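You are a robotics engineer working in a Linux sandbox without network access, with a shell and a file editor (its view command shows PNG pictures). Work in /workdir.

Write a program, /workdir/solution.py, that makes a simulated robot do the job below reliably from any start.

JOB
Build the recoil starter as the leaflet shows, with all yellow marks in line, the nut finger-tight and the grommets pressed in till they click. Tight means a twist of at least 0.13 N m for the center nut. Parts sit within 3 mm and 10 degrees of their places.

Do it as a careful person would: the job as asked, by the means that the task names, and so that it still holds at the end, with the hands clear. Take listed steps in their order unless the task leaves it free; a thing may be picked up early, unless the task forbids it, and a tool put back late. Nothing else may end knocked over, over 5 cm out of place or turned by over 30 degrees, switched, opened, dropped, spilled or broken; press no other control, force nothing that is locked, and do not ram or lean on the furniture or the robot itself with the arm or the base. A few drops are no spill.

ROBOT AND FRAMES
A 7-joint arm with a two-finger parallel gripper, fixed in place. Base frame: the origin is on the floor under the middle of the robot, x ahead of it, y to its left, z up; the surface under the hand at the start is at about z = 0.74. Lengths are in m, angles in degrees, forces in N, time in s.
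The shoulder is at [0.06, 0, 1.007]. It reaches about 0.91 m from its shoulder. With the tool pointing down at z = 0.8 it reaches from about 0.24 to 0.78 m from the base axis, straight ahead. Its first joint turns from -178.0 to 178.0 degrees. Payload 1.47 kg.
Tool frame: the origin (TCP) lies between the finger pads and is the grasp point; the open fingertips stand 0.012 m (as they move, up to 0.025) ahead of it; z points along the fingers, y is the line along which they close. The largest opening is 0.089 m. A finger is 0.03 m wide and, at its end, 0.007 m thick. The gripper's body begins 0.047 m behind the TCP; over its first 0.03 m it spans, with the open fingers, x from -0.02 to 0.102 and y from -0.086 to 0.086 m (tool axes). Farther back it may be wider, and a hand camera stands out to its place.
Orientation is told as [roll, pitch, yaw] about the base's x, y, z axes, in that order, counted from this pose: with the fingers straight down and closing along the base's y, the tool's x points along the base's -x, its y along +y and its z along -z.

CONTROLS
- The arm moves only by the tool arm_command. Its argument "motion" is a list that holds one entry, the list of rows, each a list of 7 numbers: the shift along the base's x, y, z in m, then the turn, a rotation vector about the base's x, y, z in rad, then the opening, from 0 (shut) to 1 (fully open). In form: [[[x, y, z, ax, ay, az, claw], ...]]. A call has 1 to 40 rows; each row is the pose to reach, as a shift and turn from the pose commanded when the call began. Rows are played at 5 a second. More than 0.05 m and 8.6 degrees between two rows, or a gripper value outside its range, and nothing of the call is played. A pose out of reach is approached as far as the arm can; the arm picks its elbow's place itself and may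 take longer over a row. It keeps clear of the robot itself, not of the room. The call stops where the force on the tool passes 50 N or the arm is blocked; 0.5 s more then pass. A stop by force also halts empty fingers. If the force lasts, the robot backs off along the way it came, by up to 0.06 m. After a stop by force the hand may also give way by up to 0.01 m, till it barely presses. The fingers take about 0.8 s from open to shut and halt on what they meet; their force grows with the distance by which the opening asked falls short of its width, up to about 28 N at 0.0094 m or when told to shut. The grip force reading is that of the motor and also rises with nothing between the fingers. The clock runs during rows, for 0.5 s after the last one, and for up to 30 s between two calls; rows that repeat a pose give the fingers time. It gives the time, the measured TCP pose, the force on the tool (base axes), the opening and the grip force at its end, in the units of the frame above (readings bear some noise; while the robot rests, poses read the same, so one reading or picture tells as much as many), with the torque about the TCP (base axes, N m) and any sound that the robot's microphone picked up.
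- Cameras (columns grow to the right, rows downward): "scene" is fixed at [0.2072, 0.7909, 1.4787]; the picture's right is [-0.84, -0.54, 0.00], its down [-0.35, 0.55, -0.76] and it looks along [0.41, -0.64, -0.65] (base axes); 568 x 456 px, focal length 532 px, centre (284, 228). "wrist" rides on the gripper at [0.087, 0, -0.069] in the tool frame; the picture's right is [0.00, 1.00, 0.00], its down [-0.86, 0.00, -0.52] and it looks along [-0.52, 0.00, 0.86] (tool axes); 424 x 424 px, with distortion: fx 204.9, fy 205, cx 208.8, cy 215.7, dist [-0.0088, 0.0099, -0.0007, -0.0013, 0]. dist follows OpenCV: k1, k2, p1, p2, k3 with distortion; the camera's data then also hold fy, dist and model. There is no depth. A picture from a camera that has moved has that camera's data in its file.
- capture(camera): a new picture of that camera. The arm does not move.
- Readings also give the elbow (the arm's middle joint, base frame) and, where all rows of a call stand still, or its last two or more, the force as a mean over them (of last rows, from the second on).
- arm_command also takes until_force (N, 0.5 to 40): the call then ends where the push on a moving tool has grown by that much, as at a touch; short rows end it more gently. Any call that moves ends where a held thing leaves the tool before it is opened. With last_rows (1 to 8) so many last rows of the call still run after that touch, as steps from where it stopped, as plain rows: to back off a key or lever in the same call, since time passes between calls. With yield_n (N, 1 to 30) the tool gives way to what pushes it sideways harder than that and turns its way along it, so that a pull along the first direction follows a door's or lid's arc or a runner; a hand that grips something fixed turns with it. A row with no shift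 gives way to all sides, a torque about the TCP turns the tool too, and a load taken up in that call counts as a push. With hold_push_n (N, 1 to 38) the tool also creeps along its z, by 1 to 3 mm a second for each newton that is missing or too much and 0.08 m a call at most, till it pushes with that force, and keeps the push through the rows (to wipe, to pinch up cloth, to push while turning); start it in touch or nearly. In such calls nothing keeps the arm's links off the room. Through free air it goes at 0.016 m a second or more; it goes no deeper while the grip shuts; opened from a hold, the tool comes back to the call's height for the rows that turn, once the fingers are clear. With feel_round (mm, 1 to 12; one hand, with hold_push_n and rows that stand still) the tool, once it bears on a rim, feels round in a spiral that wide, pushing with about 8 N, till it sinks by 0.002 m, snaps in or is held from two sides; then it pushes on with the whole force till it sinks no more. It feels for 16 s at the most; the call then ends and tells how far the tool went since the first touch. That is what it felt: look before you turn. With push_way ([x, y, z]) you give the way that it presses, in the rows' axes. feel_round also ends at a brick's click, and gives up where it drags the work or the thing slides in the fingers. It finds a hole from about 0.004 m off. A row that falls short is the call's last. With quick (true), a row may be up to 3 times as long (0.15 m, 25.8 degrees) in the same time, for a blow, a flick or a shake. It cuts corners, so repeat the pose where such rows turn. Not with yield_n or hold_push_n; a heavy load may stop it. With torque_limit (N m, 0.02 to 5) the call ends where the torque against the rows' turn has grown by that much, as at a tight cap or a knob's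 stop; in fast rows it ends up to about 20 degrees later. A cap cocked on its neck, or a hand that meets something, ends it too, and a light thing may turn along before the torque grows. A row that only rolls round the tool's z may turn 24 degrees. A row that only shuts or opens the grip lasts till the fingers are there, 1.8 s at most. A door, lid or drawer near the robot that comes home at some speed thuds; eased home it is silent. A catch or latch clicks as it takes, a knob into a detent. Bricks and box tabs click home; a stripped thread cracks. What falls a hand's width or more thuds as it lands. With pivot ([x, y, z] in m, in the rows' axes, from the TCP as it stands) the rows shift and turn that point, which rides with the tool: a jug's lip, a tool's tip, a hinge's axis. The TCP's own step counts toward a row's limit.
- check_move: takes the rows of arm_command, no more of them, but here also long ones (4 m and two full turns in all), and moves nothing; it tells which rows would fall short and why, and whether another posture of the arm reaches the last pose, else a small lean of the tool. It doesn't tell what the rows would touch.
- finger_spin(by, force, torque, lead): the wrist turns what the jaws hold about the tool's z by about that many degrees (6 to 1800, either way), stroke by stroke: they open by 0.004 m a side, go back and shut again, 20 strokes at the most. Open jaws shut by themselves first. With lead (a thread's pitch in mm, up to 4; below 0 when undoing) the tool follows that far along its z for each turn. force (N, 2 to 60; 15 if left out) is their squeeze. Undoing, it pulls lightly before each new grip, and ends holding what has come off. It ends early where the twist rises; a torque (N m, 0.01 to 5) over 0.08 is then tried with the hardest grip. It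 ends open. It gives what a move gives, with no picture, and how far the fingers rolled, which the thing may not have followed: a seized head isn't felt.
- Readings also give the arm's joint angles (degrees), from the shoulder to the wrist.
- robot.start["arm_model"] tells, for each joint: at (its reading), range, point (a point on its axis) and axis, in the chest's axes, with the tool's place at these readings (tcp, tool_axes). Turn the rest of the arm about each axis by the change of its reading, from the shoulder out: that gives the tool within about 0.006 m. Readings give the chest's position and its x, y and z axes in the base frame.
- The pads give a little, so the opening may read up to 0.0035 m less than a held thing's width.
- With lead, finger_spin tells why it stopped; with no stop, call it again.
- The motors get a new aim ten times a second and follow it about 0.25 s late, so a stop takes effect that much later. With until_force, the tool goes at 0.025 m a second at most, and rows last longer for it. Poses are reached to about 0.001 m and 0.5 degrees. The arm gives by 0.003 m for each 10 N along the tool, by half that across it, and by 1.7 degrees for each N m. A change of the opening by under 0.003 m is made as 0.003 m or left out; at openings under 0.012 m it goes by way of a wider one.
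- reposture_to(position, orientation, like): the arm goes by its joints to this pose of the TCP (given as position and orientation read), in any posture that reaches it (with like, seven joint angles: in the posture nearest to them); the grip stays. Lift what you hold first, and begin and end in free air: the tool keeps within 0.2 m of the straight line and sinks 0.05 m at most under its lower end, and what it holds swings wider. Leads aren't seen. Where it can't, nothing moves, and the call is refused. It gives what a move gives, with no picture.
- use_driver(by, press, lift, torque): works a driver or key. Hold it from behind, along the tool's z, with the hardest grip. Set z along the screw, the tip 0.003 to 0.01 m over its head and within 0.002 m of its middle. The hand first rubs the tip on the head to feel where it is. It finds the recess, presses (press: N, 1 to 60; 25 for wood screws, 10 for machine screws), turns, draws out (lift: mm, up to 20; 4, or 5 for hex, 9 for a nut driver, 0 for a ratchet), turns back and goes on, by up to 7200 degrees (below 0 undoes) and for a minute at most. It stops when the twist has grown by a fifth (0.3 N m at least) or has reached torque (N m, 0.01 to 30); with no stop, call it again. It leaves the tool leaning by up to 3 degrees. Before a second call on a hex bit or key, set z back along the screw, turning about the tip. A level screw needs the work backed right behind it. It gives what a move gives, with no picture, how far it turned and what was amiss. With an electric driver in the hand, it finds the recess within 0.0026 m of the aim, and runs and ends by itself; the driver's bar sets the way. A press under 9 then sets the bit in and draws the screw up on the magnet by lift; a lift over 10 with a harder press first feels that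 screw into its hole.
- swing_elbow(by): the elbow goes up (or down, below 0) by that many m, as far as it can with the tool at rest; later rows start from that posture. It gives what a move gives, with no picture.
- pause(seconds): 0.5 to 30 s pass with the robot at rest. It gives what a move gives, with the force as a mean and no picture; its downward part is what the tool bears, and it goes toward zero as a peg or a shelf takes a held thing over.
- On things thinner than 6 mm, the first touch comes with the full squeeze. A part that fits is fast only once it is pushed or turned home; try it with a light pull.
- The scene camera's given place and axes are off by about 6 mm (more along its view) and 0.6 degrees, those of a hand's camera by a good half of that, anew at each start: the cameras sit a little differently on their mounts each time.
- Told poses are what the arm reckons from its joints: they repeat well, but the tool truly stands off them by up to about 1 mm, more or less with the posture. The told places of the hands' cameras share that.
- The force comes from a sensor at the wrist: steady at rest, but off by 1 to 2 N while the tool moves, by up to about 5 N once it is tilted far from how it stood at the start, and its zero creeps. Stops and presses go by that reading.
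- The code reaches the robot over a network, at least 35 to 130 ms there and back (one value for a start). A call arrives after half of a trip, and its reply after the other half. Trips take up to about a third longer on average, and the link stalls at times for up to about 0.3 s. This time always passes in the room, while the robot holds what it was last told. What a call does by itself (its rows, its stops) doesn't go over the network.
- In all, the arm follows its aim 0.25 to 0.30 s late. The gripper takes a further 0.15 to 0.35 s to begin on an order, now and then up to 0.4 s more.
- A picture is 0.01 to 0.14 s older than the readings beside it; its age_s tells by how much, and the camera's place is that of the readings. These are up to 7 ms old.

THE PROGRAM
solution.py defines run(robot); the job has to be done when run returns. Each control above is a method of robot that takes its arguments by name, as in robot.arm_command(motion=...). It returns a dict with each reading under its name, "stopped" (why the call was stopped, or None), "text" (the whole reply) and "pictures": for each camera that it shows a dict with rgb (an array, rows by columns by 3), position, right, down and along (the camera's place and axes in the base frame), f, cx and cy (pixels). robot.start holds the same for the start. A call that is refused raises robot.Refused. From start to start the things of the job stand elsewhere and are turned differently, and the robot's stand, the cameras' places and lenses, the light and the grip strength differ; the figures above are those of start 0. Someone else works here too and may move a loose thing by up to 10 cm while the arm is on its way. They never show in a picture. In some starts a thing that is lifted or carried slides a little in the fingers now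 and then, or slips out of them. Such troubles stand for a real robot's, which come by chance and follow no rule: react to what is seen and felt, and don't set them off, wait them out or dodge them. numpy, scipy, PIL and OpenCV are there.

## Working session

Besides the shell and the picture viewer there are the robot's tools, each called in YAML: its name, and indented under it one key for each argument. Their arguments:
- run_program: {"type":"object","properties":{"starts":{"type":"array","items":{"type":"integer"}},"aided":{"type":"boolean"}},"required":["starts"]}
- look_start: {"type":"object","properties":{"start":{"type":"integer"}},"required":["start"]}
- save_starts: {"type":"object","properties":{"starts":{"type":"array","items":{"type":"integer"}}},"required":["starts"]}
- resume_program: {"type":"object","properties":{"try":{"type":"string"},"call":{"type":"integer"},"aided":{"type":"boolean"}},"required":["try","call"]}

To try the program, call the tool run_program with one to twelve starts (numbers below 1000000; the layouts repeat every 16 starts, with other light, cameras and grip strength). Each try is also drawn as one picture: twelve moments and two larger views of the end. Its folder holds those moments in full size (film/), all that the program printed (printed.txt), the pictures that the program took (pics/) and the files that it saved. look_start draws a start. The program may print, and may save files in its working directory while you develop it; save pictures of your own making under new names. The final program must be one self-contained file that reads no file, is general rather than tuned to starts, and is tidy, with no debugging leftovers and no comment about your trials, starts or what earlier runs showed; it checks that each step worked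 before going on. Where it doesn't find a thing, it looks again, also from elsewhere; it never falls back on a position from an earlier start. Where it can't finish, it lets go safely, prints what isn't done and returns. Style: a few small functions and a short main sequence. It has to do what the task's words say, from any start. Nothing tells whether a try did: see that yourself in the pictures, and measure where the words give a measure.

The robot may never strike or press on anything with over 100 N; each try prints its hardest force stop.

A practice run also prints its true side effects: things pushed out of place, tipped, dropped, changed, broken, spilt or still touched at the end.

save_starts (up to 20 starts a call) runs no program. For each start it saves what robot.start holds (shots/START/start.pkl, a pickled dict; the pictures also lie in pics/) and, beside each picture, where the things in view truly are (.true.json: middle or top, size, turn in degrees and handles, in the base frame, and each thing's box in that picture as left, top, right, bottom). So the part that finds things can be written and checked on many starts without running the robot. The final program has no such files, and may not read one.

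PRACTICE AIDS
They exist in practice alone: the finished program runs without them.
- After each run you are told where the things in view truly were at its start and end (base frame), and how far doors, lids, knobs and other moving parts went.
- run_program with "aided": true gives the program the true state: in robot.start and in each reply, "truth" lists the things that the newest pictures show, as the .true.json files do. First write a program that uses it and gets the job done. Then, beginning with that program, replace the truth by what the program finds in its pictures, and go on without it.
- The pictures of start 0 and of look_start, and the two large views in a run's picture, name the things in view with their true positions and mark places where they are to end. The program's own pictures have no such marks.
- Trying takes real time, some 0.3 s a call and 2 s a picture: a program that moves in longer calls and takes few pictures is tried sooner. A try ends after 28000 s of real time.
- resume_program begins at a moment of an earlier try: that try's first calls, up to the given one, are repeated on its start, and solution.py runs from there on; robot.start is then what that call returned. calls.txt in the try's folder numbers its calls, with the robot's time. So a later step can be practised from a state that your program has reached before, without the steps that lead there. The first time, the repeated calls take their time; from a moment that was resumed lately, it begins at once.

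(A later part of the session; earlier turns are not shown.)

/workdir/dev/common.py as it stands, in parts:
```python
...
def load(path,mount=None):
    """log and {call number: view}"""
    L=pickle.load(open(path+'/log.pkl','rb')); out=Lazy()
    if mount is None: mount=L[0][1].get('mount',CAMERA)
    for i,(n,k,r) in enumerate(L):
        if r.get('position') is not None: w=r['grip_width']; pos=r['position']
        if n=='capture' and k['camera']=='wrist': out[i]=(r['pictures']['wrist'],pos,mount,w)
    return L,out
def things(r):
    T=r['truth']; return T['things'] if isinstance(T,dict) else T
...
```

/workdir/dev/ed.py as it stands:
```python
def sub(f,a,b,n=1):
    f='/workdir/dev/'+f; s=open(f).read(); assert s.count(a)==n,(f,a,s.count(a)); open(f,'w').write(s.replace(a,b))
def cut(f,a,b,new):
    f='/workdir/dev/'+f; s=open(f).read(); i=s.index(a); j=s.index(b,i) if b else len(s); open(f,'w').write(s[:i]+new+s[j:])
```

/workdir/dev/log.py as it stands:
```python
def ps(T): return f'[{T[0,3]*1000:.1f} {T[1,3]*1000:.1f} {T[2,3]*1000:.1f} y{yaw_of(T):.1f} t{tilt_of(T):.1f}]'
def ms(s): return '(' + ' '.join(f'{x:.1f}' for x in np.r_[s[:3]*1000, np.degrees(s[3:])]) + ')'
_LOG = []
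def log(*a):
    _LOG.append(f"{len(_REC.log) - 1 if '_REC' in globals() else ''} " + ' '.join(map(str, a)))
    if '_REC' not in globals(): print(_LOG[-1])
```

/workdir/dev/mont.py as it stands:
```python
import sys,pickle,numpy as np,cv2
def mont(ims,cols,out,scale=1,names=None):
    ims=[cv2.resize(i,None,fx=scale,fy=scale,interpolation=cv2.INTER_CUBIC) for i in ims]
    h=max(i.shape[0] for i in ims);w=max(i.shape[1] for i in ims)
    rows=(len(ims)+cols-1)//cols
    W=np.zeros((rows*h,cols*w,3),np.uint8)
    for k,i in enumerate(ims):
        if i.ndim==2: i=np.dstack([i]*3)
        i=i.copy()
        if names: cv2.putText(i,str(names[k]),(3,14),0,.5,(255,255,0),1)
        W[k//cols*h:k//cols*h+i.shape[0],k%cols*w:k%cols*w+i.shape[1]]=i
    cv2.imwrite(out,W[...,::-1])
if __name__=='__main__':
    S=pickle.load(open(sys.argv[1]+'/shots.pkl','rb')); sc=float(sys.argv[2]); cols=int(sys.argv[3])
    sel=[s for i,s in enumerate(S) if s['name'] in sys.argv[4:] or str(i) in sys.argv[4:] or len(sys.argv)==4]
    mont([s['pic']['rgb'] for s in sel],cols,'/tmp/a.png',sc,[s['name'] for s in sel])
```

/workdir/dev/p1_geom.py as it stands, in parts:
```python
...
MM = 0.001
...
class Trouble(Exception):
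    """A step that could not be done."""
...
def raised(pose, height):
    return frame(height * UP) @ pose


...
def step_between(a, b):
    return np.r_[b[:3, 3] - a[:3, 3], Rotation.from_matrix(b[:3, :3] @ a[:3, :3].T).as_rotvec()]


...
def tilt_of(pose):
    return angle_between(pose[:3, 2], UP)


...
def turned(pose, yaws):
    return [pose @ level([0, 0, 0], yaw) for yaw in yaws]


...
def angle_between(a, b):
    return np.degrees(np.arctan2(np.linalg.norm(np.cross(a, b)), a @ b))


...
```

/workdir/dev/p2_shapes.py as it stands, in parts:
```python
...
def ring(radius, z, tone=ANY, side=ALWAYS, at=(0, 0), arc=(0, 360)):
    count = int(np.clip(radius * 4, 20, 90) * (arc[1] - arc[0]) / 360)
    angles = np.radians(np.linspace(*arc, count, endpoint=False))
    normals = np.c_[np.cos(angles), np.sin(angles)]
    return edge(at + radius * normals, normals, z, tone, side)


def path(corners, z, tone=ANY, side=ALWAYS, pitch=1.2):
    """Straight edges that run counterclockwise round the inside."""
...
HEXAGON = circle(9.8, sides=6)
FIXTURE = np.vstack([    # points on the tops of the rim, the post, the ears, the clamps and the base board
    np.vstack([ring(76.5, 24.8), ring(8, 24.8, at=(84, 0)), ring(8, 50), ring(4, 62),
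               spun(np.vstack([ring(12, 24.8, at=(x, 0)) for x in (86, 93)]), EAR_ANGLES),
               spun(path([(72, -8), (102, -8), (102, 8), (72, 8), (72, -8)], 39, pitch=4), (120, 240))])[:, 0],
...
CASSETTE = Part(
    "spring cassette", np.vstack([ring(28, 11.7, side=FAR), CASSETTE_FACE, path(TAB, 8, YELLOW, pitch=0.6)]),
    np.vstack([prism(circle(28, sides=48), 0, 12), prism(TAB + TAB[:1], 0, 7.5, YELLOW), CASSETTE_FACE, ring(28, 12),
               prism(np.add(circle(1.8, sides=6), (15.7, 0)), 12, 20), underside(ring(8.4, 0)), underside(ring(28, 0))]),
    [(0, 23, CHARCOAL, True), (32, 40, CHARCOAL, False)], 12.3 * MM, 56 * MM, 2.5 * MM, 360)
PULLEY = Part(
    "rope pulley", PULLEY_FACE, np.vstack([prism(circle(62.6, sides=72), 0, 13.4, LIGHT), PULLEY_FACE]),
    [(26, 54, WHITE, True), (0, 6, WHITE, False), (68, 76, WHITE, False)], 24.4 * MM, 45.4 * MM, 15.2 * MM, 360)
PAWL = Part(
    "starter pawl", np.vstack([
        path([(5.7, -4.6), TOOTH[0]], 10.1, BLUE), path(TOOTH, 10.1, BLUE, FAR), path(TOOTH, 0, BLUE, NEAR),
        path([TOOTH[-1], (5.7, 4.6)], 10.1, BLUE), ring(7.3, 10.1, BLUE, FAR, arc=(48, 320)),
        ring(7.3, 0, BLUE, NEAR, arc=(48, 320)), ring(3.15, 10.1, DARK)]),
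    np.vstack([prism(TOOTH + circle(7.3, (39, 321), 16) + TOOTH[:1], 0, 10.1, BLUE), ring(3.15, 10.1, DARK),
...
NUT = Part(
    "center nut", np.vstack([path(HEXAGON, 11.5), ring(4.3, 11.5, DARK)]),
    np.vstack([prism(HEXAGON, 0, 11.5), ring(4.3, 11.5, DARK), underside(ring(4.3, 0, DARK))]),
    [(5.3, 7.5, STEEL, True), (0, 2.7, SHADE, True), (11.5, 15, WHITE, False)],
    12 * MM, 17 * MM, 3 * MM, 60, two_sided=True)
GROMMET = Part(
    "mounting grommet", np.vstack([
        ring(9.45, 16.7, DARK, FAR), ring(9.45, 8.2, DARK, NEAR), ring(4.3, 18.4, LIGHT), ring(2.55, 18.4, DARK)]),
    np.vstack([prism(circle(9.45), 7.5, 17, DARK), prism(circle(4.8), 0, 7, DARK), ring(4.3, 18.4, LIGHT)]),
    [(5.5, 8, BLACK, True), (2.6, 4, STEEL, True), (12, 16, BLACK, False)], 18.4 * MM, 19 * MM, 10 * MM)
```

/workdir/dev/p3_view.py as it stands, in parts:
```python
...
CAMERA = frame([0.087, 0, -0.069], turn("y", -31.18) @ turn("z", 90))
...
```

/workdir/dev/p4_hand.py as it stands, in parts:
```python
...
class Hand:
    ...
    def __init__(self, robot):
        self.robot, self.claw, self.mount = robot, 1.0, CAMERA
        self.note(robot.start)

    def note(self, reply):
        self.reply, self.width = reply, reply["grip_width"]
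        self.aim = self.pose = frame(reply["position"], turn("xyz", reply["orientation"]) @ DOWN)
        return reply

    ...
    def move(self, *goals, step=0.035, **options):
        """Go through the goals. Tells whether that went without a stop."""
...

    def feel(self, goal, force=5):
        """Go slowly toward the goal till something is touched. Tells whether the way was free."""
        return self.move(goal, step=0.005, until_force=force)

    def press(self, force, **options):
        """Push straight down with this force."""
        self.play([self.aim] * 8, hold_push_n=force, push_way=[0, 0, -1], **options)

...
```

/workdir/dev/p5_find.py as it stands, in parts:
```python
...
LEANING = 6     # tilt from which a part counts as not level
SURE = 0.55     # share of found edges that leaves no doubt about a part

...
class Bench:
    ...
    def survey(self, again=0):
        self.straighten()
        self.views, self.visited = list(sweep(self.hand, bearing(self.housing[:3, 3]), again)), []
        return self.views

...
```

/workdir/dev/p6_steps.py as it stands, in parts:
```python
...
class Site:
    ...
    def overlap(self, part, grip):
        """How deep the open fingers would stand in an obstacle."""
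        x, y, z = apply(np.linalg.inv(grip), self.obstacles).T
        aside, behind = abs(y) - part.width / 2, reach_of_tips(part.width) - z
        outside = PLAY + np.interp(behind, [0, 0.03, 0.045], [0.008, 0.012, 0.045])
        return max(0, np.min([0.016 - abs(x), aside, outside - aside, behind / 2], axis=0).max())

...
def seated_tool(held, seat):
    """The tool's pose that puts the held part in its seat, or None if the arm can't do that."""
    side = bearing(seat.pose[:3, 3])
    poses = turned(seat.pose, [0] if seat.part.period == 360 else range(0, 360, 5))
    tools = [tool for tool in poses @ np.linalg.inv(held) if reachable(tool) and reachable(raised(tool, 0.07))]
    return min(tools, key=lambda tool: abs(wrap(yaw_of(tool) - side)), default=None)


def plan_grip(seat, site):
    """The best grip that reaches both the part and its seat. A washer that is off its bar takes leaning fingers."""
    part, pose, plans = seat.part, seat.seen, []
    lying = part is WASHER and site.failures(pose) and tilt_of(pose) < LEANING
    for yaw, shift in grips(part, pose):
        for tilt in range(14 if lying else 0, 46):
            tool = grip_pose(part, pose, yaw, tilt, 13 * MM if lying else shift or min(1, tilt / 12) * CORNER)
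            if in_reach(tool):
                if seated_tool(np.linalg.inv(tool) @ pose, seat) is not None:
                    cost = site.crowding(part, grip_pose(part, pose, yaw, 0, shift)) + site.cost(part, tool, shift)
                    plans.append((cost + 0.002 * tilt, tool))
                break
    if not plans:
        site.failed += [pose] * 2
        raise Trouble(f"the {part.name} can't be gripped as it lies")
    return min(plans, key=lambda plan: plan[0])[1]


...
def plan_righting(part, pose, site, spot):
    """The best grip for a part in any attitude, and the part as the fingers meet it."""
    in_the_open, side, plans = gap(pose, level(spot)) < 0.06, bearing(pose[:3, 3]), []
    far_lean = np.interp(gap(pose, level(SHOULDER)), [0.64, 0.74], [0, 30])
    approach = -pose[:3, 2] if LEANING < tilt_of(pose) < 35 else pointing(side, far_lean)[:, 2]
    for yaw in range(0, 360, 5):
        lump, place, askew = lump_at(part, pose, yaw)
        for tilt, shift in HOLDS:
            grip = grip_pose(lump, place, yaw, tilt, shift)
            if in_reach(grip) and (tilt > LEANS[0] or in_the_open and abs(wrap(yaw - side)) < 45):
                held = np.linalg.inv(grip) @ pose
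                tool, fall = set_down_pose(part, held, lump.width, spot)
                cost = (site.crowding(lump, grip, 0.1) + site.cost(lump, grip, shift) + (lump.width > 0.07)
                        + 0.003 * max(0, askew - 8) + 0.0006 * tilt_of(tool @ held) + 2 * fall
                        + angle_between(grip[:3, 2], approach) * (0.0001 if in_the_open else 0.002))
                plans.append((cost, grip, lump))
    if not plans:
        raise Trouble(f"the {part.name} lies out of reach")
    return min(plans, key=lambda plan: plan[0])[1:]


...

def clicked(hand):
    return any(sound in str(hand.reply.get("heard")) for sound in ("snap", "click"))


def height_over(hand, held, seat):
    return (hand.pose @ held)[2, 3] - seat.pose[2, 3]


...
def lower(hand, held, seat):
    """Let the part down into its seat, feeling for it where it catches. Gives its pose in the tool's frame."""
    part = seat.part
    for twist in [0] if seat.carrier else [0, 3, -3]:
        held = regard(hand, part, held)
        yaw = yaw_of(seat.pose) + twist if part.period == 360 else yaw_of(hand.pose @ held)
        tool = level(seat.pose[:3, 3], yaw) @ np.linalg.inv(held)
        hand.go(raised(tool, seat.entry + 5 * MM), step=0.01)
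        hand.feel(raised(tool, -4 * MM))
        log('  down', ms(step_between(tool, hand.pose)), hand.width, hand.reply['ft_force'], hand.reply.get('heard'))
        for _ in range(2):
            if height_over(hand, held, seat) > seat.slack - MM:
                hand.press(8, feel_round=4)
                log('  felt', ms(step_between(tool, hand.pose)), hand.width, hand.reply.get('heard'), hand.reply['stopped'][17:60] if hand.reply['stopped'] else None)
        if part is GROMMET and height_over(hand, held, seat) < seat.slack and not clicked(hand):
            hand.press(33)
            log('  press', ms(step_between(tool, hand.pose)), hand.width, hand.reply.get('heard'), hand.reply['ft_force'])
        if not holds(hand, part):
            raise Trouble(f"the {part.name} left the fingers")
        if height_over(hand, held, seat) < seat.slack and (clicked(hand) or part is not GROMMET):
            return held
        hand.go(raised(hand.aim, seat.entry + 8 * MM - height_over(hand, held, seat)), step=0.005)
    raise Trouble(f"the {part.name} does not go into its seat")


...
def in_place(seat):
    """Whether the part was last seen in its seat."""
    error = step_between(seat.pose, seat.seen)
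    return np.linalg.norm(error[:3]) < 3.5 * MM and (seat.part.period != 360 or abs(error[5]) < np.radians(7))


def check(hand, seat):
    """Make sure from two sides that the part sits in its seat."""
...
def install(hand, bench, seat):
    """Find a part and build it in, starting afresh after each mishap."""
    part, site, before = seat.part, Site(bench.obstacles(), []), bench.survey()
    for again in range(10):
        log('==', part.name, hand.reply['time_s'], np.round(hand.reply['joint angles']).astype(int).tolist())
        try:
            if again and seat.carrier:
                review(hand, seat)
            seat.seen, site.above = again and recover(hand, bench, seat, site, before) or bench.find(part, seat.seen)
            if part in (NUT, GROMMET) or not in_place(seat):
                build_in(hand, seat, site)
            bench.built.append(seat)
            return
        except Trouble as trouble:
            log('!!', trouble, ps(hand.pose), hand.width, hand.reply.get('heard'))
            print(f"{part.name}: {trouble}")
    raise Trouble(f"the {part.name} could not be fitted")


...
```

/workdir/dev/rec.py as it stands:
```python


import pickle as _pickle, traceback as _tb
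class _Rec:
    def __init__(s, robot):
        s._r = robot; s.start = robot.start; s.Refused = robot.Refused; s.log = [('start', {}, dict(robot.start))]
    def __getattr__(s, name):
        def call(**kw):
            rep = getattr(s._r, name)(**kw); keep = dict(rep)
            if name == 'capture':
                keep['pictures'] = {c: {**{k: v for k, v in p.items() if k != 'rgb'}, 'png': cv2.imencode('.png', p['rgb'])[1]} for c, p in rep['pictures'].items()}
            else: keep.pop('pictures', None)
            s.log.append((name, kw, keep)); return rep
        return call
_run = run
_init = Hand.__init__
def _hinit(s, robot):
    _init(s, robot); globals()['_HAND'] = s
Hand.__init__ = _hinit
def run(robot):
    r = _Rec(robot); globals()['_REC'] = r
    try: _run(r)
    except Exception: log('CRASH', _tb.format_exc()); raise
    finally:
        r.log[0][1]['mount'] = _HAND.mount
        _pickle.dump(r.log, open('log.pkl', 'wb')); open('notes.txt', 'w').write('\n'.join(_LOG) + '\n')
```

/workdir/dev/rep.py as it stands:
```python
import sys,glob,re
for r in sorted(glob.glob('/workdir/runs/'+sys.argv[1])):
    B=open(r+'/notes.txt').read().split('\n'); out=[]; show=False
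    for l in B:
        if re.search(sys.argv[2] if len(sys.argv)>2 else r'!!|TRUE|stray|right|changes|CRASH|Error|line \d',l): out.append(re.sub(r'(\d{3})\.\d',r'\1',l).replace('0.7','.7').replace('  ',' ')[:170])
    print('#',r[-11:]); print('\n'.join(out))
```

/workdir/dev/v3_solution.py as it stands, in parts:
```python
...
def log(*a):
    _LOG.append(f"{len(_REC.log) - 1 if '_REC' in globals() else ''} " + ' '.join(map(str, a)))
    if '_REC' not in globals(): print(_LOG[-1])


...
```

```bash
cd /workdir; python3 dev/rep.py "019_start99" '.' | grep -v -E 'changes|mess|sides|seen' | awk '$1>=40 && $1<=185 || $1>=515 && $1<=600' | cut -c1-150; cat > /tmp/a.py <<'E'
exec(open('/workdir/dev/common.py').read())
L,V=load('runs/019_start99')
for i in range(98,104):
    r=L[i][2]; print(i,L[i][0],{k:(v if k!='motion' else (len(v[0]),np.round(v[0][-1],3).tolist())) for k,v in L[i][1].items()},r.get('position'),r.get('grip_width'),r.get('ft_force'),(r.get('stopped') or '')[:60])
L,V=load('runs/019_start96')
for i in range(1012,len(L)):
    r=L[i][2]; print(i,L[i][0],r.get('position'),r.get('grip_width'),r.get('ft_force'),r.get('heard'),[(t['centre'],t['tilt']) for t in (things(r) if r.get('truth') else []) if 'grommet' in t['name']])
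E
timeout 100 python3 /tmp/a.py
```

```text
40 !! the arm hook [640 200 879 y-0.1 t179] 0.0644 None
40 == spring cassette 67.6 [22, 32, -4, 87, 3, 60, 18]
48  TRUE [0.669, 0.176, .761]t0
56  stray [749 -26.9 778 y15.8 t47.3] 0.08
64  stray [755 -13.1 776 y8.7 t93.7] 0.09
72  stray [674 178 750 y-155 t0.5] 0.9
75  tri [674 178 751 y-155 t0.0] 0.94 lean [674 178 751 y-155 t0.1] 0.94
79 !! something is in the way of the fingers at the spring cassette [674 177 837 y24.4 t180] 0.0629 None
79 == spring cassette 180 [35, 44, -27, 80, 21, 61, -20]
87  TRUE [0.669, 0.176, .761]t0
95  stray [674 178 750 y-155 t0.4] 0.9
98  tri [674 178 750 y-155 t0.0] 0.95 lean [673 178 750 y-155 t.7] 0.95
102 !! something is in the way of the fingers at the spring cassette [672 181 816 y24.0 t179] 0.0664 None
102 == spring cassette 236 [37, 46, -29, 81, 23, 59, -20]
111  TRUE [0.669, 0.176, .761]t0
119  stray [674 178 750 y-155 t0.3] 0.9
119  right [665 186 771 y-65.0 t180] 66 -1.5
125 !! something is in the way of the fingers at the spring cassette [664 187 807 y-65.0 t179] 0.0728 None
125 == spring cassette 290 [48, 51, -44, 83, 38, 62, 62]
135  TRUE [0.669, 0.176, .761]t0
143  stray [674 178 750 y-155 t0.3] 0.9
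143  right [662 182 773 y-15.0 t180] 56 -6.2
148  grip [662 182 773 y-15.0 t180] w 0.056 of 0.0560 (0.4 -0.2 -0.1 0.1 0.1 -0.2)
148  right -> [516 -209 763 y-25.0 t179] part [526 -214 740 y-165 t0.1]
151  right at (-0.0 -0.0 -0.2 -0.3 -0.1 -0.1) 0.056 [-2, 27, -23, 121, 18, 36, -12] the force on the tool changed by
161  TRUE [0.521, -0.216, .75]t0
169  stray [527 -214 739 y-165 t0.4] 0.9
172  tri [526 -214 739 y-165 t0.0] 0.96 lean [526 -214 739 y-165 t0.6] 0.96
175  grip [526 -214 763 y14.1 t180] w 0.056 of 0.0560 (0.5 -0.2 0.1 0.0 0.0 -0.0)
179  hand 0.056 (0.0 0.0 0.3 0.0 -0.0 0.4) 0.8 (0.0 0.0 0.0 0.0 0.0 -0.0) 0.8
181  down (-0.1 0.1 0.0 0.1 0.2 -0.0) 0.056 [-0.6, 0.1, 0.0] None
515 == center nut 1141 [14, -8, -46, 142, -22, 10, 16]
520  tri [558 402 748 y5.4 t0.0] 0.9 lean [558 402 748 y5.6 t3.4] 0.91
523  grip [558 402 776 y125 t180] w 0.0168 of 0.0170 (-3.1 -2.4 0.6 -0.5 0.6 -0.1)
528  hand 0.0168 (0.0 0.0 -1.5 -0.0 0.0 -2.5) .78 (0.2 -0.2 0.0 -0.0 -0.0 -1.4) 0.93
530  down (-1.0 -0.4 8.4 0.1 0.2 -0.0) 0.0168 [-1.3, -0.3, 0.9] None
531  spin 6.6 180 the grip shut on nothing None
533 !! the center nut did not come tight [639 198 868 y19.5 t179] 0.0248 None
533 == center nut 1195 [27, 34, -11, 87, 8, 60, -5]
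541  TRUE [0.58, 0.166, .78]t145
549  stray [637 199 794 y72.1 t23.4] 0.57
552  tri [636 199 770 y69.3 t0.0] 0.37 lean [639 195 772 y74.0 t24.3] 0.44
556 !! something is in the way of the fingers at the center nut [636 199 831 y9.2 t179] 0.0252 None
556 == center nut 1243 [29, 36, -12, 90, 8, 55, 5]
564  TRUE [0.58, 0.166, .78]t144
572  stray [637 197 792 y82.0 t20.9] 0.55
580  stray [557 391 750 y-76.5 t76.4] 0.26
588  stray [577 164 775 y-1.7 t35.3] 0.82
588  right [579 165 801 y30.0 t160] 20 -5.6
593  grip [579 165 801 y30.0 t160] w 0.0196 of 0.0200 (-0.0 0.0 0.6 -0.0 -0.1 -0.3)
593  right -> [509 -209 768 y-25.0 t164] part [522 -215 744 y-52.0 t3.3]
596  right at (-0.4 -0.2 0.5 -0.0 -0.0 0.1) 0.0172 [8, 23, -28, 134, 40, 13, -30] the force on the tool changed by
98 capture {'camera': 'wrist'} None None None 
99 arm_command {'motion': (3, [-0.001, -0.0, 0.0, -0.005, 0.002, 0.0, 0.743])} [0.6747, 0.1791, 0.8063] 0.0659 [2.9, 1.3, 2.7] 
100 arm_command {'motion': (9, [-0.0, -0.0, -0.031, -0.002, 0.001, 0.001, 0.743]), 'until_force': 5} [0.6745, 0.1791, 0.8022] 0.0657 [4.2, 1.4, -0.1] stopped in row 3: the force on the tool changed by as much a
101 arm_command {'motion': (3, [0.0, 0.0, 0.0, 0.0, 0.0, 0.0, 0.721])} [0.6746, 0.1794, 0.8023] 0.0657 [5.9, 2.0, -1.1] 
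102 arm_command {'motion': (6, [0.0, 0.0, 0.03, -0.0, 0.0, 0.0, 0.721])} [0.6722, 0.1812, 0.8169] 0.0664 [0.2, 1.0, 0.9] stopped in row 5: the force on the tool passed its limit at 
103 arm_command {'motion': (12, [-0.239, 0.168, 0.127, 0.339, -0.49, 0.326, 1.0])} [0.4328, 0.3503, 0.9408] 0.0888 [-0.5, 0.3, 0.0] 
1012 arm_command [0.5941, 0.2792, 0.8223] 0.0185 [0.7, 0.8, -1.2] None [([0.594, 0.279, 0.798], 1), ([0.594, 0.12, 0.777], 0), ([0.732, 0.2, 0.777], 0)]
1013 capture None None None None [([0.594, 0.279, 0.798], 1), ([0.594, 0.12, 0.777], 0), ([0.732, 0.2, 0.777], 0)]
1014 arm_command [0.5943, 0.2794, 0.8151] 0.0188 [0.7, 0.5, -1.0] None [([0.594, 0.28, 0.791], 1), ([0.594, 0.12, 0.777], 0), ([0.732, 0.2, 0.777], 0)]
1015 arm_command [0.5946, 0.2798, 0.8031] 0.0188 [-0.1, 0.3, -0.1] None [([0.594, 0.28, 0.779], 1), ([0.594, 0.12, 0.777], 0), ([0.732, 0.2, 0.777], 0)]
1016 arm_command [0.5957, 0.2802, 0.801] 0.0185 [-15.8, -7.0, 34.3] snap [([0.595, 0.28, 0.778], 0), ([0.594, 0.12, 0.777], 0), ([0.732, 0.2, 0.777], 0)]
1017 arm_command [0.5955, 0.2802, 0.8009] 0.0277 [0.1, 1.0, -0.1] pop [([0.594, 0.28, 0.779], 0), ([0.594, 0.12, 0.777], 0), ([0.732, 0.2, 0.777], 0)]
1018 arm_command [0.5946, 0.2795, 0.8092] 0.0271 [0.6, 0.8, -0.9] None [([0.594, 0.28, 0.779], 0), ([0.594, 0.12, 0.777], 0), ([0.732, 0.2, 0.777], 0)]
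1019 arm_command [0.5942, 0.2794, 0.9203] 0.0271 [0.5, 0.4, -1.0] None [([0.594, 0.28, 0.779], 0), ([0.594, 0.12, 0.777], 0), ([0.732, 0.2, 0.777], 0)]
```

```bash
cd /workdir; cat > /tmp/a.py <<'E'
import pickle,glob,collections,numpy as np
C=collections.Counter()
for f in sorted(glob.glob('/workdir/runs/0*/log.pkl')):
    L=pickle.load(open(f,'rb')); b=f.split('/')[-2]
    out=[]
    for i,(n,k,r) in enumerate(L):
        h=r.get('heard')
        if h: C[str(h)]+=1
        if h and 'pop' in str(h): print('POP',b,i,n,r['position'],L[i-1][2].get('ft_force'),h)
        if h and 'snap' in str(h): out.append((k.get('hold_push_n'),k.get('feel_round'),np.round(r['ft_force']).astype(int).tolist()))
    if b[:3] in('010','017','019') and out: print(b,out)
print(C)
E
timeout 550 python3 /tmp/a.py; grep -n "GROMMET" dev/v3/p6*.py
```

```text
010_start64 [(25, 4, [0, 0, 0]), (25, 4, [1, 1, 0]), (25, 4, [1, 0, 0])]
010_start65 [(25, 4, [0, 0, 0]), (25, 4, [1, -1, -1])]
010_start66 [(25, 4, [0, 0, 0]), (25, 4, [1, 0, 0]), (25, 4, [1, 0, 0])]
010_start67 [(25, 4, [0, 1, 0]), (25, 4, [-2, 0, 2]), (25, 4, [0, 0, 2])]
010_start68 [(25, 4, [0, 0, 0]), (25, 4, [1, 2, -1]), (25, 4, [1, 1, 0])]
010_start69 [(25, 4, [0, 0, 0]), (25, 4, [-2, 1, 2]), (25, 4, [2, 0, -1])]
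010_start73 [(25, 4, [0, 1, -1]), (25, 4, [-2, 1, -1]), (25, 4, [1, 1, -1])]
010_start75 [(25, 4, [0, 1, 1]), (25, 4, [-1, 0, 0]), (25, 4, [0, 1, 0])]
010_start76 [(25, 4, [0, 1, 1]), (25, 4, [-1, 1, 0]), (25, 4, [0, 0, 0])]
010_start78 [(25, 4, [1, 0, 0]), (25, 4, [-2, 2, 2]), (25, 4, [1, 0, 0])]
010_start79 [(25, 4, [0, 0, 1]), (25, 4, [-3, -1, 2]), (25, 4, [0, 0, 1])]
017_start93 [(33, None, [-16, -3, 33]), (33, None, [-14, -5, 32]), (33, None, [-14, -6, 33])]
017_start94 [(33, None, [-15, -2, 34])]
019_start100 [(None, None, [4, 2, -9]), (33, None, [-18, -5, 33]), (33, None, [-17, -7, 34])]
019_start102 [(33, None, [-17, -3, 33]), (33, None, [-16, -4, 33]), (33, None, [-15, -7, 31])]
POP 019_start96 1017 arm_command [0.5955, 0.2802, 0.8009] [-15.8, -7.0, 34.3] pop
019_start96 [(33, None, [2, 0, -1]), (33, None, [-16, -5, 33]), (33, None, [-16, -7, 34])]
019_start97 [(33, None, [-16, -2, 32]), (33, None, [-17, -4, 32])]
019_start99 [(33, None, [0, 0, 1]), (33, None, [-18, -5, 33]), (33, None, [-15, -9, 32])]
Counter({'snap': 104, 'thud': 17, 'thud, thud': 1, 'pop': 1})
148:            if not clicked(hand) if part is GROMMET else height_over(hand, held, seat) > seat.slack - MM:
149:                hand.play([hand.aim] * 5, hold_push_n=25 if part is GROMMET else 8, feel_round=4, push_way=[0, 0, -1])
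153:        if height_over(hand, held, seat) < seat.slack and (clicked(hand) or part is not GROMMET):
241:            if part not in (NUT, GROMMET):
266:    grommets = [Seat(GROMMET, ear @ level([EAR_RADIUS, 0, 0]), 8 * MM)
```

```bash
cd /workdir; cat > /tmp/a.py <<'E'
import pickle,glob,collections,numpy as np
for f in sorted(glob.glob('/workdir/runs/0*/log.pkl')):
    b=f.split('/')[-2]
    if not 8<=int(b[:3])<=16: continue
    L=pickle.load(open(f,'rb'))
    out=[]
    for i,(n,k,r) in enumerate(L):
        if k.get('hold_push_n',0)>=20:
            p=[x[2] for x in L[:i] if x[2].get('time_s')][-1]
            out.append(f"{k['hold_push_n']}{'f' if k.get('feel_round') else ''}:{r['time_s']-p['time_s']:.0f}s{'S' if r.get('heard') else '-'}")
    if out: print(b[:3]+b[9:],' '.join(out),end=' | ')
print()
L=pickle.load(open('/workdir/runs/010_start64/log.pkl','rb'))
for n,k,r in L:
    if k.get('hold_push_n',0)>=20: print(r['text'][:700]); break
E
timeout 550 python3 /tmp/a.py
```

```text
00833 25f:3sS 25f:3sS 25f:2s- 25f:3sS | 00835 25f:3sS 25f:7s- 25f:3s- 25f:6sS 25f:9sS | 00838 25f:3s- 25f:10sS 25f:7sS 25f:9sS | 00948 25f:8sS 25f:6sS 25f:9sS | 00949 25f:9sS 25f:3sS 25f:6sS | 00950 25f:8sS 25f:6sS 25f:9sS | 00951 25f:8sS 25f:8sS 25f:9sS | 00952 25f:9sS 25f:3sS 25f:10sS | 00954 25f:9sS 25f:9sS 25f:6sS | 00955 25f:10sS 25f:8sS 25f:8sS | 00956 25f:3s- 25f:9sS 25f:8sS 25f:8sS | 00958 25f:9sS 25f:6sS 25f:8sS | 00960 25f:9sS 25f:9sS 25f:9sS | 00963 25f:8sS 25f:9sS 25f:8sS | 01064 25f:8sS 25f:9sS 25f:9sS | 01065 25f:8sS 25f:9s- 25f:6s- 25f:6sS | 01066 25f:8sS 25f:7sS 25f:3s- 25f:9sS | 01067 25f:9sS 25f:6s- 25f:8sS 25f:9sS | 01068 25f:8sS 25f:6s- 25f:8sS 25f:9sS | 01069 25f:8sS 25f:9s- 25f:9sS 25f:9sS | 01073 25f:9sS 25f:9sS 25f:8sS | 01075 25f:3s- 25f:8sS 25f:3sS 25f:9sS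 | 01076 25f:3s- 25f:8sS 25f:9sS 25f:8sS | 01078 25f:10sS 25f:9s- 25f:6s- 25f:9s- 25f:6s- 25f:9s- 25f:6s- 25f:10sS 25f:9sS | 01079 25f:3s- 25f:8sS 25f:3sS 25f:9sS | 01180 25f:8sS | 01181 25f:8sS | 01184 25f:3s- 25f:9sS | 01185 25f:3s- 25f:8sS 25f:3sS | 01186 25f:8sS | 01188 25f:8sS | 01189 25f:9sS | 
time_s: 516.2
position: [0.5934, 0.1191, 0.8036]
orientation: [-0.6, 2.4, -165.3]
ft_force: [-0.1, -0.1, 0.1]
mean force: [-1.61, 0.16, 8.1]
ft_torque: [0.03, -0.01, -0.03]
grip_width: 0.0187
grip_force: 28.1
joint angles: [24.6, 26.1, -13.0, 112.3, 9.8, 40.3, -9.1]
elbow: [0.224, 0.0621, 1.2479]
joints allow a turn about the tool's z of: [210.0, -210.0]
the tool went since the first touch: [-0.0013, -0.0004, -0.0013]
chest position: [0.0001, -0.0001, 1.0072]
chest axes: [[1.0, 0.0, 0.0], [0.0, 1.0, 0.0], [0.0, 0.0, 1.0]]
heard: snap
stopped in row 5: it sank and bears again, or is held from two sides; the commanded pose is now the measured one
```

```bash
cd /workdir; for s in 96 98 99 102; do python3 dev/rep.py "019_start$s" '.' | awk '/rope pulley/ {exit} {print}' | grep -v -E 'changes|mess|sides|seen|==' | grep -B7 -A1 'not in its seat' | cut -c1-150; done
```

```text
77  TRUE [.713, 0.054, .75]t0
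85  stray [718 52.7 739 y169 t0.5] 0.87
88  tri [718 52.5 739 y169 t0.0] 0.94 lean [718 52.5 739 y169 t0.1] 0.93
91  grip [718 52.5 763 y-10.8 t180] w 0.0561 of 0.0560 (0.4 -0.0 -0.1 -0.2 -0.1 0.3)
95  hand 0.0561 (0.0 0.0 0.2 -0.0 -0.0 0.8) .77 (0.0 -0.0 0.0 -0.0 -0.0 -0.0) .76
97  down (0.1 0.2 0.1 0.1 0.1 -0.1) 0.0561 [-0.1, 0.1, 0.6] None
102  check (0.4 0.2 -0.3 0.0 0.0 -7.9) .77
102 !! the spring cassette is not in its seat [604 186 871 y19.0 t148] 0.0888 None
110  TRUE [0.635, 0.2, .761]t0
138  TRUE [0.522, -0.215, .75]t0
146  stray [521 -220 739 y71.2 t0.4] 0.84
149  tri [520 -220 739 y71.1 t0.0] 0.93 lean [521 -219 740 y71.1 t0.5] 0.94
152  grip [520 -220 764 y-108 t180] w 0.0561 of 0.0560 (0.4 0.2 0.2 0.4 0.2 -0.0)
156  hand 0.0561 (0.0 0.0 0.1 -0.0 -0.0 -0.6) .71 (0.0 0.0 0.0 0.0 -0.0 0.1) .71
158  down (0.5 0.0 -0.3 -0.1 -0.2 0.1) 0.0561 [-0.2, 0.1, 0.5] None
163  check (.7 0.2 -0.3 0.0 0.0 9.3) .73
163 !! the spring cassette is not in its seat [604 187 871 y19.0 t149] 0.0888 None
171  TRUE [0.635, 0.2, .761]t0
179  stray [641 200 751 y171 t0.1] .72
182  tri [641 200 751 y171 t0.0] .73 lean [641 200 751 y171 t0.2] .73
185  grip [641 200 775 y-8.7 t180] w 0.0551 of 0.0560 (0.0 -0.5 .7 0.1 0.2 0.1)
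189  hand 0.0551 (0.0 0.0 0.4 -0.0 -0.0 9.5) .79 (-0.0 0.0 0.0 -0.0 0.0 0.1) .79
191  down (0.5 .7 0.1 0.1 -0.2 0.0) 0.0551 [-0.1, -0.1, 0.2] None
196  check (0.6 .7 0.1 0.0 0.0 -7.1) .75
196 !! the spring cassette is not in its seat [603 187 870 y19.0 t148] 0.0884 None
204  TRUE [0.635, 0.2, .761]t0
161  TRUE [0.521, -0.216, .75]t0
169  stray [527 -214 739 y-165 t0.4] 0.9
172  tri [526 -214 739 y-165 t0.0] 0.96 lean [526 -214 739 y-165 t0.6] 0.96
175  grip [526 -214 763 y14.1 t180] w 0.056 of 0.0560 (0.5 -0.2 0.1 0.0 0.0 -0.0)
179  hand 0.056 (0.0 0.0 0.3 0.0 -0.0 0.4) 0.8 (0.0 0.0 0.0 0.0 0.0 -0.0) 0.8
181  down (-0.1 0.1 0.0 0.1 0.2 -0.0) 0.056 [-0.6, 0.1, 0.0] None
186  check (-0.0 0.5 -0.1 0.0 0.0 -8.0) 0.8
186 !! the spring cassette is not in its seat [603 188 870 y19.1 t149] 0.0888 None
194  TRUE [0.634, 0.2, .761]t0
56  stray [749 38.3 819 y96.9 t47.0] 0.15
64  stray [673 58.0 739 y-107 t0.5] 0.89
67  tri [673 57.7 739 y-107 t0.0] 0.96 lean [673 57.6 739 y-107 t0.3] 0.96
70  grip [673 57.7 763 y72.7 t180] w 0.0561 of 0.0560 (-0.3 0.1 0.0 -0.2 0.3 0.1)
74  hand 0.0561 (0.0 0.0 0.6 0.0 0.0 .7) .78 (0.0 -0.1 0.0 0.0 -0.0 -0.1) .79
76  down (0.6 0.2 -0.0 -0.1 0.1 -0.2) 0.0561 [-0.3, -0.1, 0.2] None
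81  check (.7 -0.1 0.0 0.0 0.0 8.8) .78
81 !! the spring cassette is not in its seat [603 186 871 y18.8 t149] 0.0888 None
89  TRUE [0.635, 0.2, .761]t0
```

```bash
cd /workdir; python3 - <<'E'
import sys; sys.path.insert(0,'/workdir/dev')
from ed import *
sub('p2_shapes.py','''    np.vstack([ring(76.5, 24.8), ring(8, 24.8, at=(84, 0)), ring(8, 50), ring(4, 62),
''','''    np.vstack([ring(76.5, 24.8), ring(8, 24.8, at=(84, 0)), ring(8, 50), ring(4, 62), ring(7, 7, at=(33.5, 0)),
''')
sub('p2_shapes.py','the rim, the post, the ears','the rim, the post, the lugs, the ears')
sub('p5_find.py','SURE = 0.55 ','SURE = 0.65 ')
f='p4_hand.py'
sub(f,'''        self.robot, self.claw, self.mount = robot, 1.0, CAMERA
''','''        self.robot, self.claw, self.mount = robot, 1.0, CAMERA
        self.latched = False    # whether a click was heard, and no pop since
''')
sub(f,'''        self.reply, self.width = reply, reply["grip_width"]
''','''        self.reply, self.width, heard = reply, reply["grip_width"], str(reply.get("heard"))
        self.latched = (self.latched or "snap" in heard or "click" in heard) and "pop" not in heard
''')
sub(f,'''    def feel(self, goal, force=5):''','''    def feel(self, goal, force=5, step=0.005):''')
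sub(f,'return self.move(goal, step=0.005, until_force=force)','return self.move(goal, step=step, until_force=force)')
f='p6_steps.py'
cut(f,'def clicked','def height_over','')
sub(f,'''height_over(hand, held, seat) < seat.slack and not clicked(hand):
            hand.press(33)
''','''height_over(hand, held, seat) < seat.slack and not hand.latched:
            hand.feel(raised(hand.aim, -0.018), force=32, step=MM)
''')
sub(f,'(clicked(hand) or part is not GROMMET)','(hand.latched or part is not GROMMET)')
sub(f,"hand.reply.get('heard'), hand.reply['ft_force'])","hand.reply.get('heard'), hand.reply['ft_force'], (hand.reply['stopped'] or '')[:50])")
sub(f,'''    if part not in (NUT, GROMMET):
        check(hand, seat)
''','''    if part is GROMMET and not hand.latched:
        raise Trouble(f"the {part.name} sprang out again")
    if part is not NUT:
        check(hand, seat)
''')
sub(f,'''bench.survey()
    for again''','''bench.survey()
    hand.latched = False
    for again''')
sub(f,'if part in (NUT, GROMMET) or not in_place(seat):','if part is NUT or not in_place(seat) or part is GROMMET and not hand.latched:')
sub(f,'''    error = step_between(seat.pose, seat.seen)
    return np.linalg.norm(error[:3]) < 3.5 * MM and (seat.part.period != 360 or abs(error[5]) < np.radians(7))
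''','''    error, play = step_between(seat.pose, seat.seen), {CASSETTE: 15, PULLEY: 7, PAWL: 7}.get(seat.part, 180)
    return np.linalg.norm(error[:3]) < 3.5 * MM and np.degrees(abs(error[5])) <= play
''')
sub(f,'''"""Whether the part was last seen in its seat."""''','''"""Whether the part was last seen in its seat. The lugs beside the cassette's tab blur how that is turned."""''')
sub(f,'''                if seated_tool(np.linalg.inv(tool) @ pose, seat) is not None:
''','''                if site.overlap(part, tool) < 3 * MM and seated_tool(np.linalg.inv(tool) @ pose, seat) is not None:
''')
sub(f,'''                        + 0.003 * max(0, askew - 8) + 0.0006 * tilt_of(tool @ held) + 2 * fall
                        + angle_between(grip[:3, 2], approach) * (0.0001 if in_the_open else 0.002))
''','''                        + 0.003 * max(0, askew - 8) + 2 * fall
                        + tilt_of(tool @ held) * (0.004 if in_the_open else 0.0006)
                        + angle_between(grip[:3, 2], approach) * (0.0002 if in_the_open else 0.002))
''')
E
timeout 570 python3 dev/t_tumble.py 019_start98:632,658 019_start96:961  019_start99:119 018_start97:85,143 | grep -v sides; sh dev/mk.sh
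```

```text
019_start98 632 [ 522. -216.  750.] [522.9 -215.5 749.0 y-120.5 t88.8] 0.57 [ 530. -221.  749.] [([0.529, -0.221, 0.749], 51.0, 90)] 3
     [537.8 -227.5 771.0 y-40.0 t145.0] 19 -5.7 ov 0 res 2 7
     [537.8 -227.5 771.0 y-40.0 t145.0] 19 -5.7 ov 0 res 2 7
019_start98 658 [ 522. -216.  751.] [523.4 -215.7 749.7 y176.3 t91.5] 0.58 [ 532. -220.  749.] [([0.53, -0.219, 0.749], 65.0, 90)] 2
     [540.5 -223.8 771.5 y-25.0 t145.0] 19 -5.0 ov 0 res 0 8
     [540.5 -223.8 771.5 y-25.0 t145.0] 19 -5.0 ov 0 res 0 8
019_start96 961 [ 523. -216.  755.] [534.4 -216.2 748.7 y-102.0 t91.1] 0.69 [ 526. -212.  749.] [([0.526, -0.212, 0.749], 63.0, 90)] 2
     [508.2 -203.6 767.0 y-25.0 t122.0] 19 -5.9 ov 0 res 2 0
     [508.2 -203.6 767.0 y-25.0 t122.0] 19 -5.9 ov 0 res 2 0
019_start99 119 [669. 176. 761.] [674.1 178.7 750.6 y-155.7 t0.3] 0.9 [670. 177. 761.] [([0.669, 0.176, 0.761], -66.0, 0)] 7
     [663.2 180.7 773.6 y-10.0 t180.0] 56 -6.2 ov 0 res 0 0
     [665.0 186.9 771.6 y-65.0 t180.0] 66 -1.5 ov 0 res 0 0
018_start97 85 [ 522. -216.  767.] [531.6 -233.5 756.9 y8.4 t168.3] 0.71 [ 538. -232.  748.] [([0.539, -0.232, 0.748], -81.0, 169)] 10
     [536.2 -234.7 768.6 y-25.0 t145.0] 57 -5.4 ov 0 res 72 0
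     [542.6 -221.9 766.2 y-130.0 t122.0] 57 -5.0 ov 0 res 78 0
018_start97 143 [ 522. -216.  768.] [516.2 -216.5 766.0 y70.7 t90.3] 0.54 [ 527. -217.  770.] [([0.527, -0.217, 0.771], -109.0, 90)] 19
     [527.1 -220.3 784.8 y-20.0 t145.0] 56 -7.8 ov 0 res 1 13
     [527.1 -220.3 784.8 y-20.0 t145.0] 56 -7.8 ov 0 res 1 13
1309 solution.py
```

```bash
cd /workdir; ls; ls dev; wc -l dev/p*.py solution.py; cat dev/mk.sh
```

```text
dev
pics
runs
shots
solution.py
start0
base.py
common.py
drop.py
ed.py
log.py
mk.sh
mont.py
p1_geom.py
p2_shapes.py
p3_view.py
p4_hand.py
p5_find.py
p6_steps.py
rec.py
rep.py
t_right.py
t_stray.py
t_survey.py
t_tumble.py
truth.py
v1.py
v3
v3_solution.py
vis0.py
    85 dev/p1_geom.py
   158 dev/p2_shapes.py
   217 dev/p3_view.py
   132 dev/p4_hand.py
   262 dev/p5_find.py
   423 dev/p6_steps.py
  1309 solution.py
  2586 total
cd /workdir; cat dev/p[0-9]_*.py dev/log.py $1 dev/rec.py > solution.py; python3 -c "import solution"; wc -l solution.py
```

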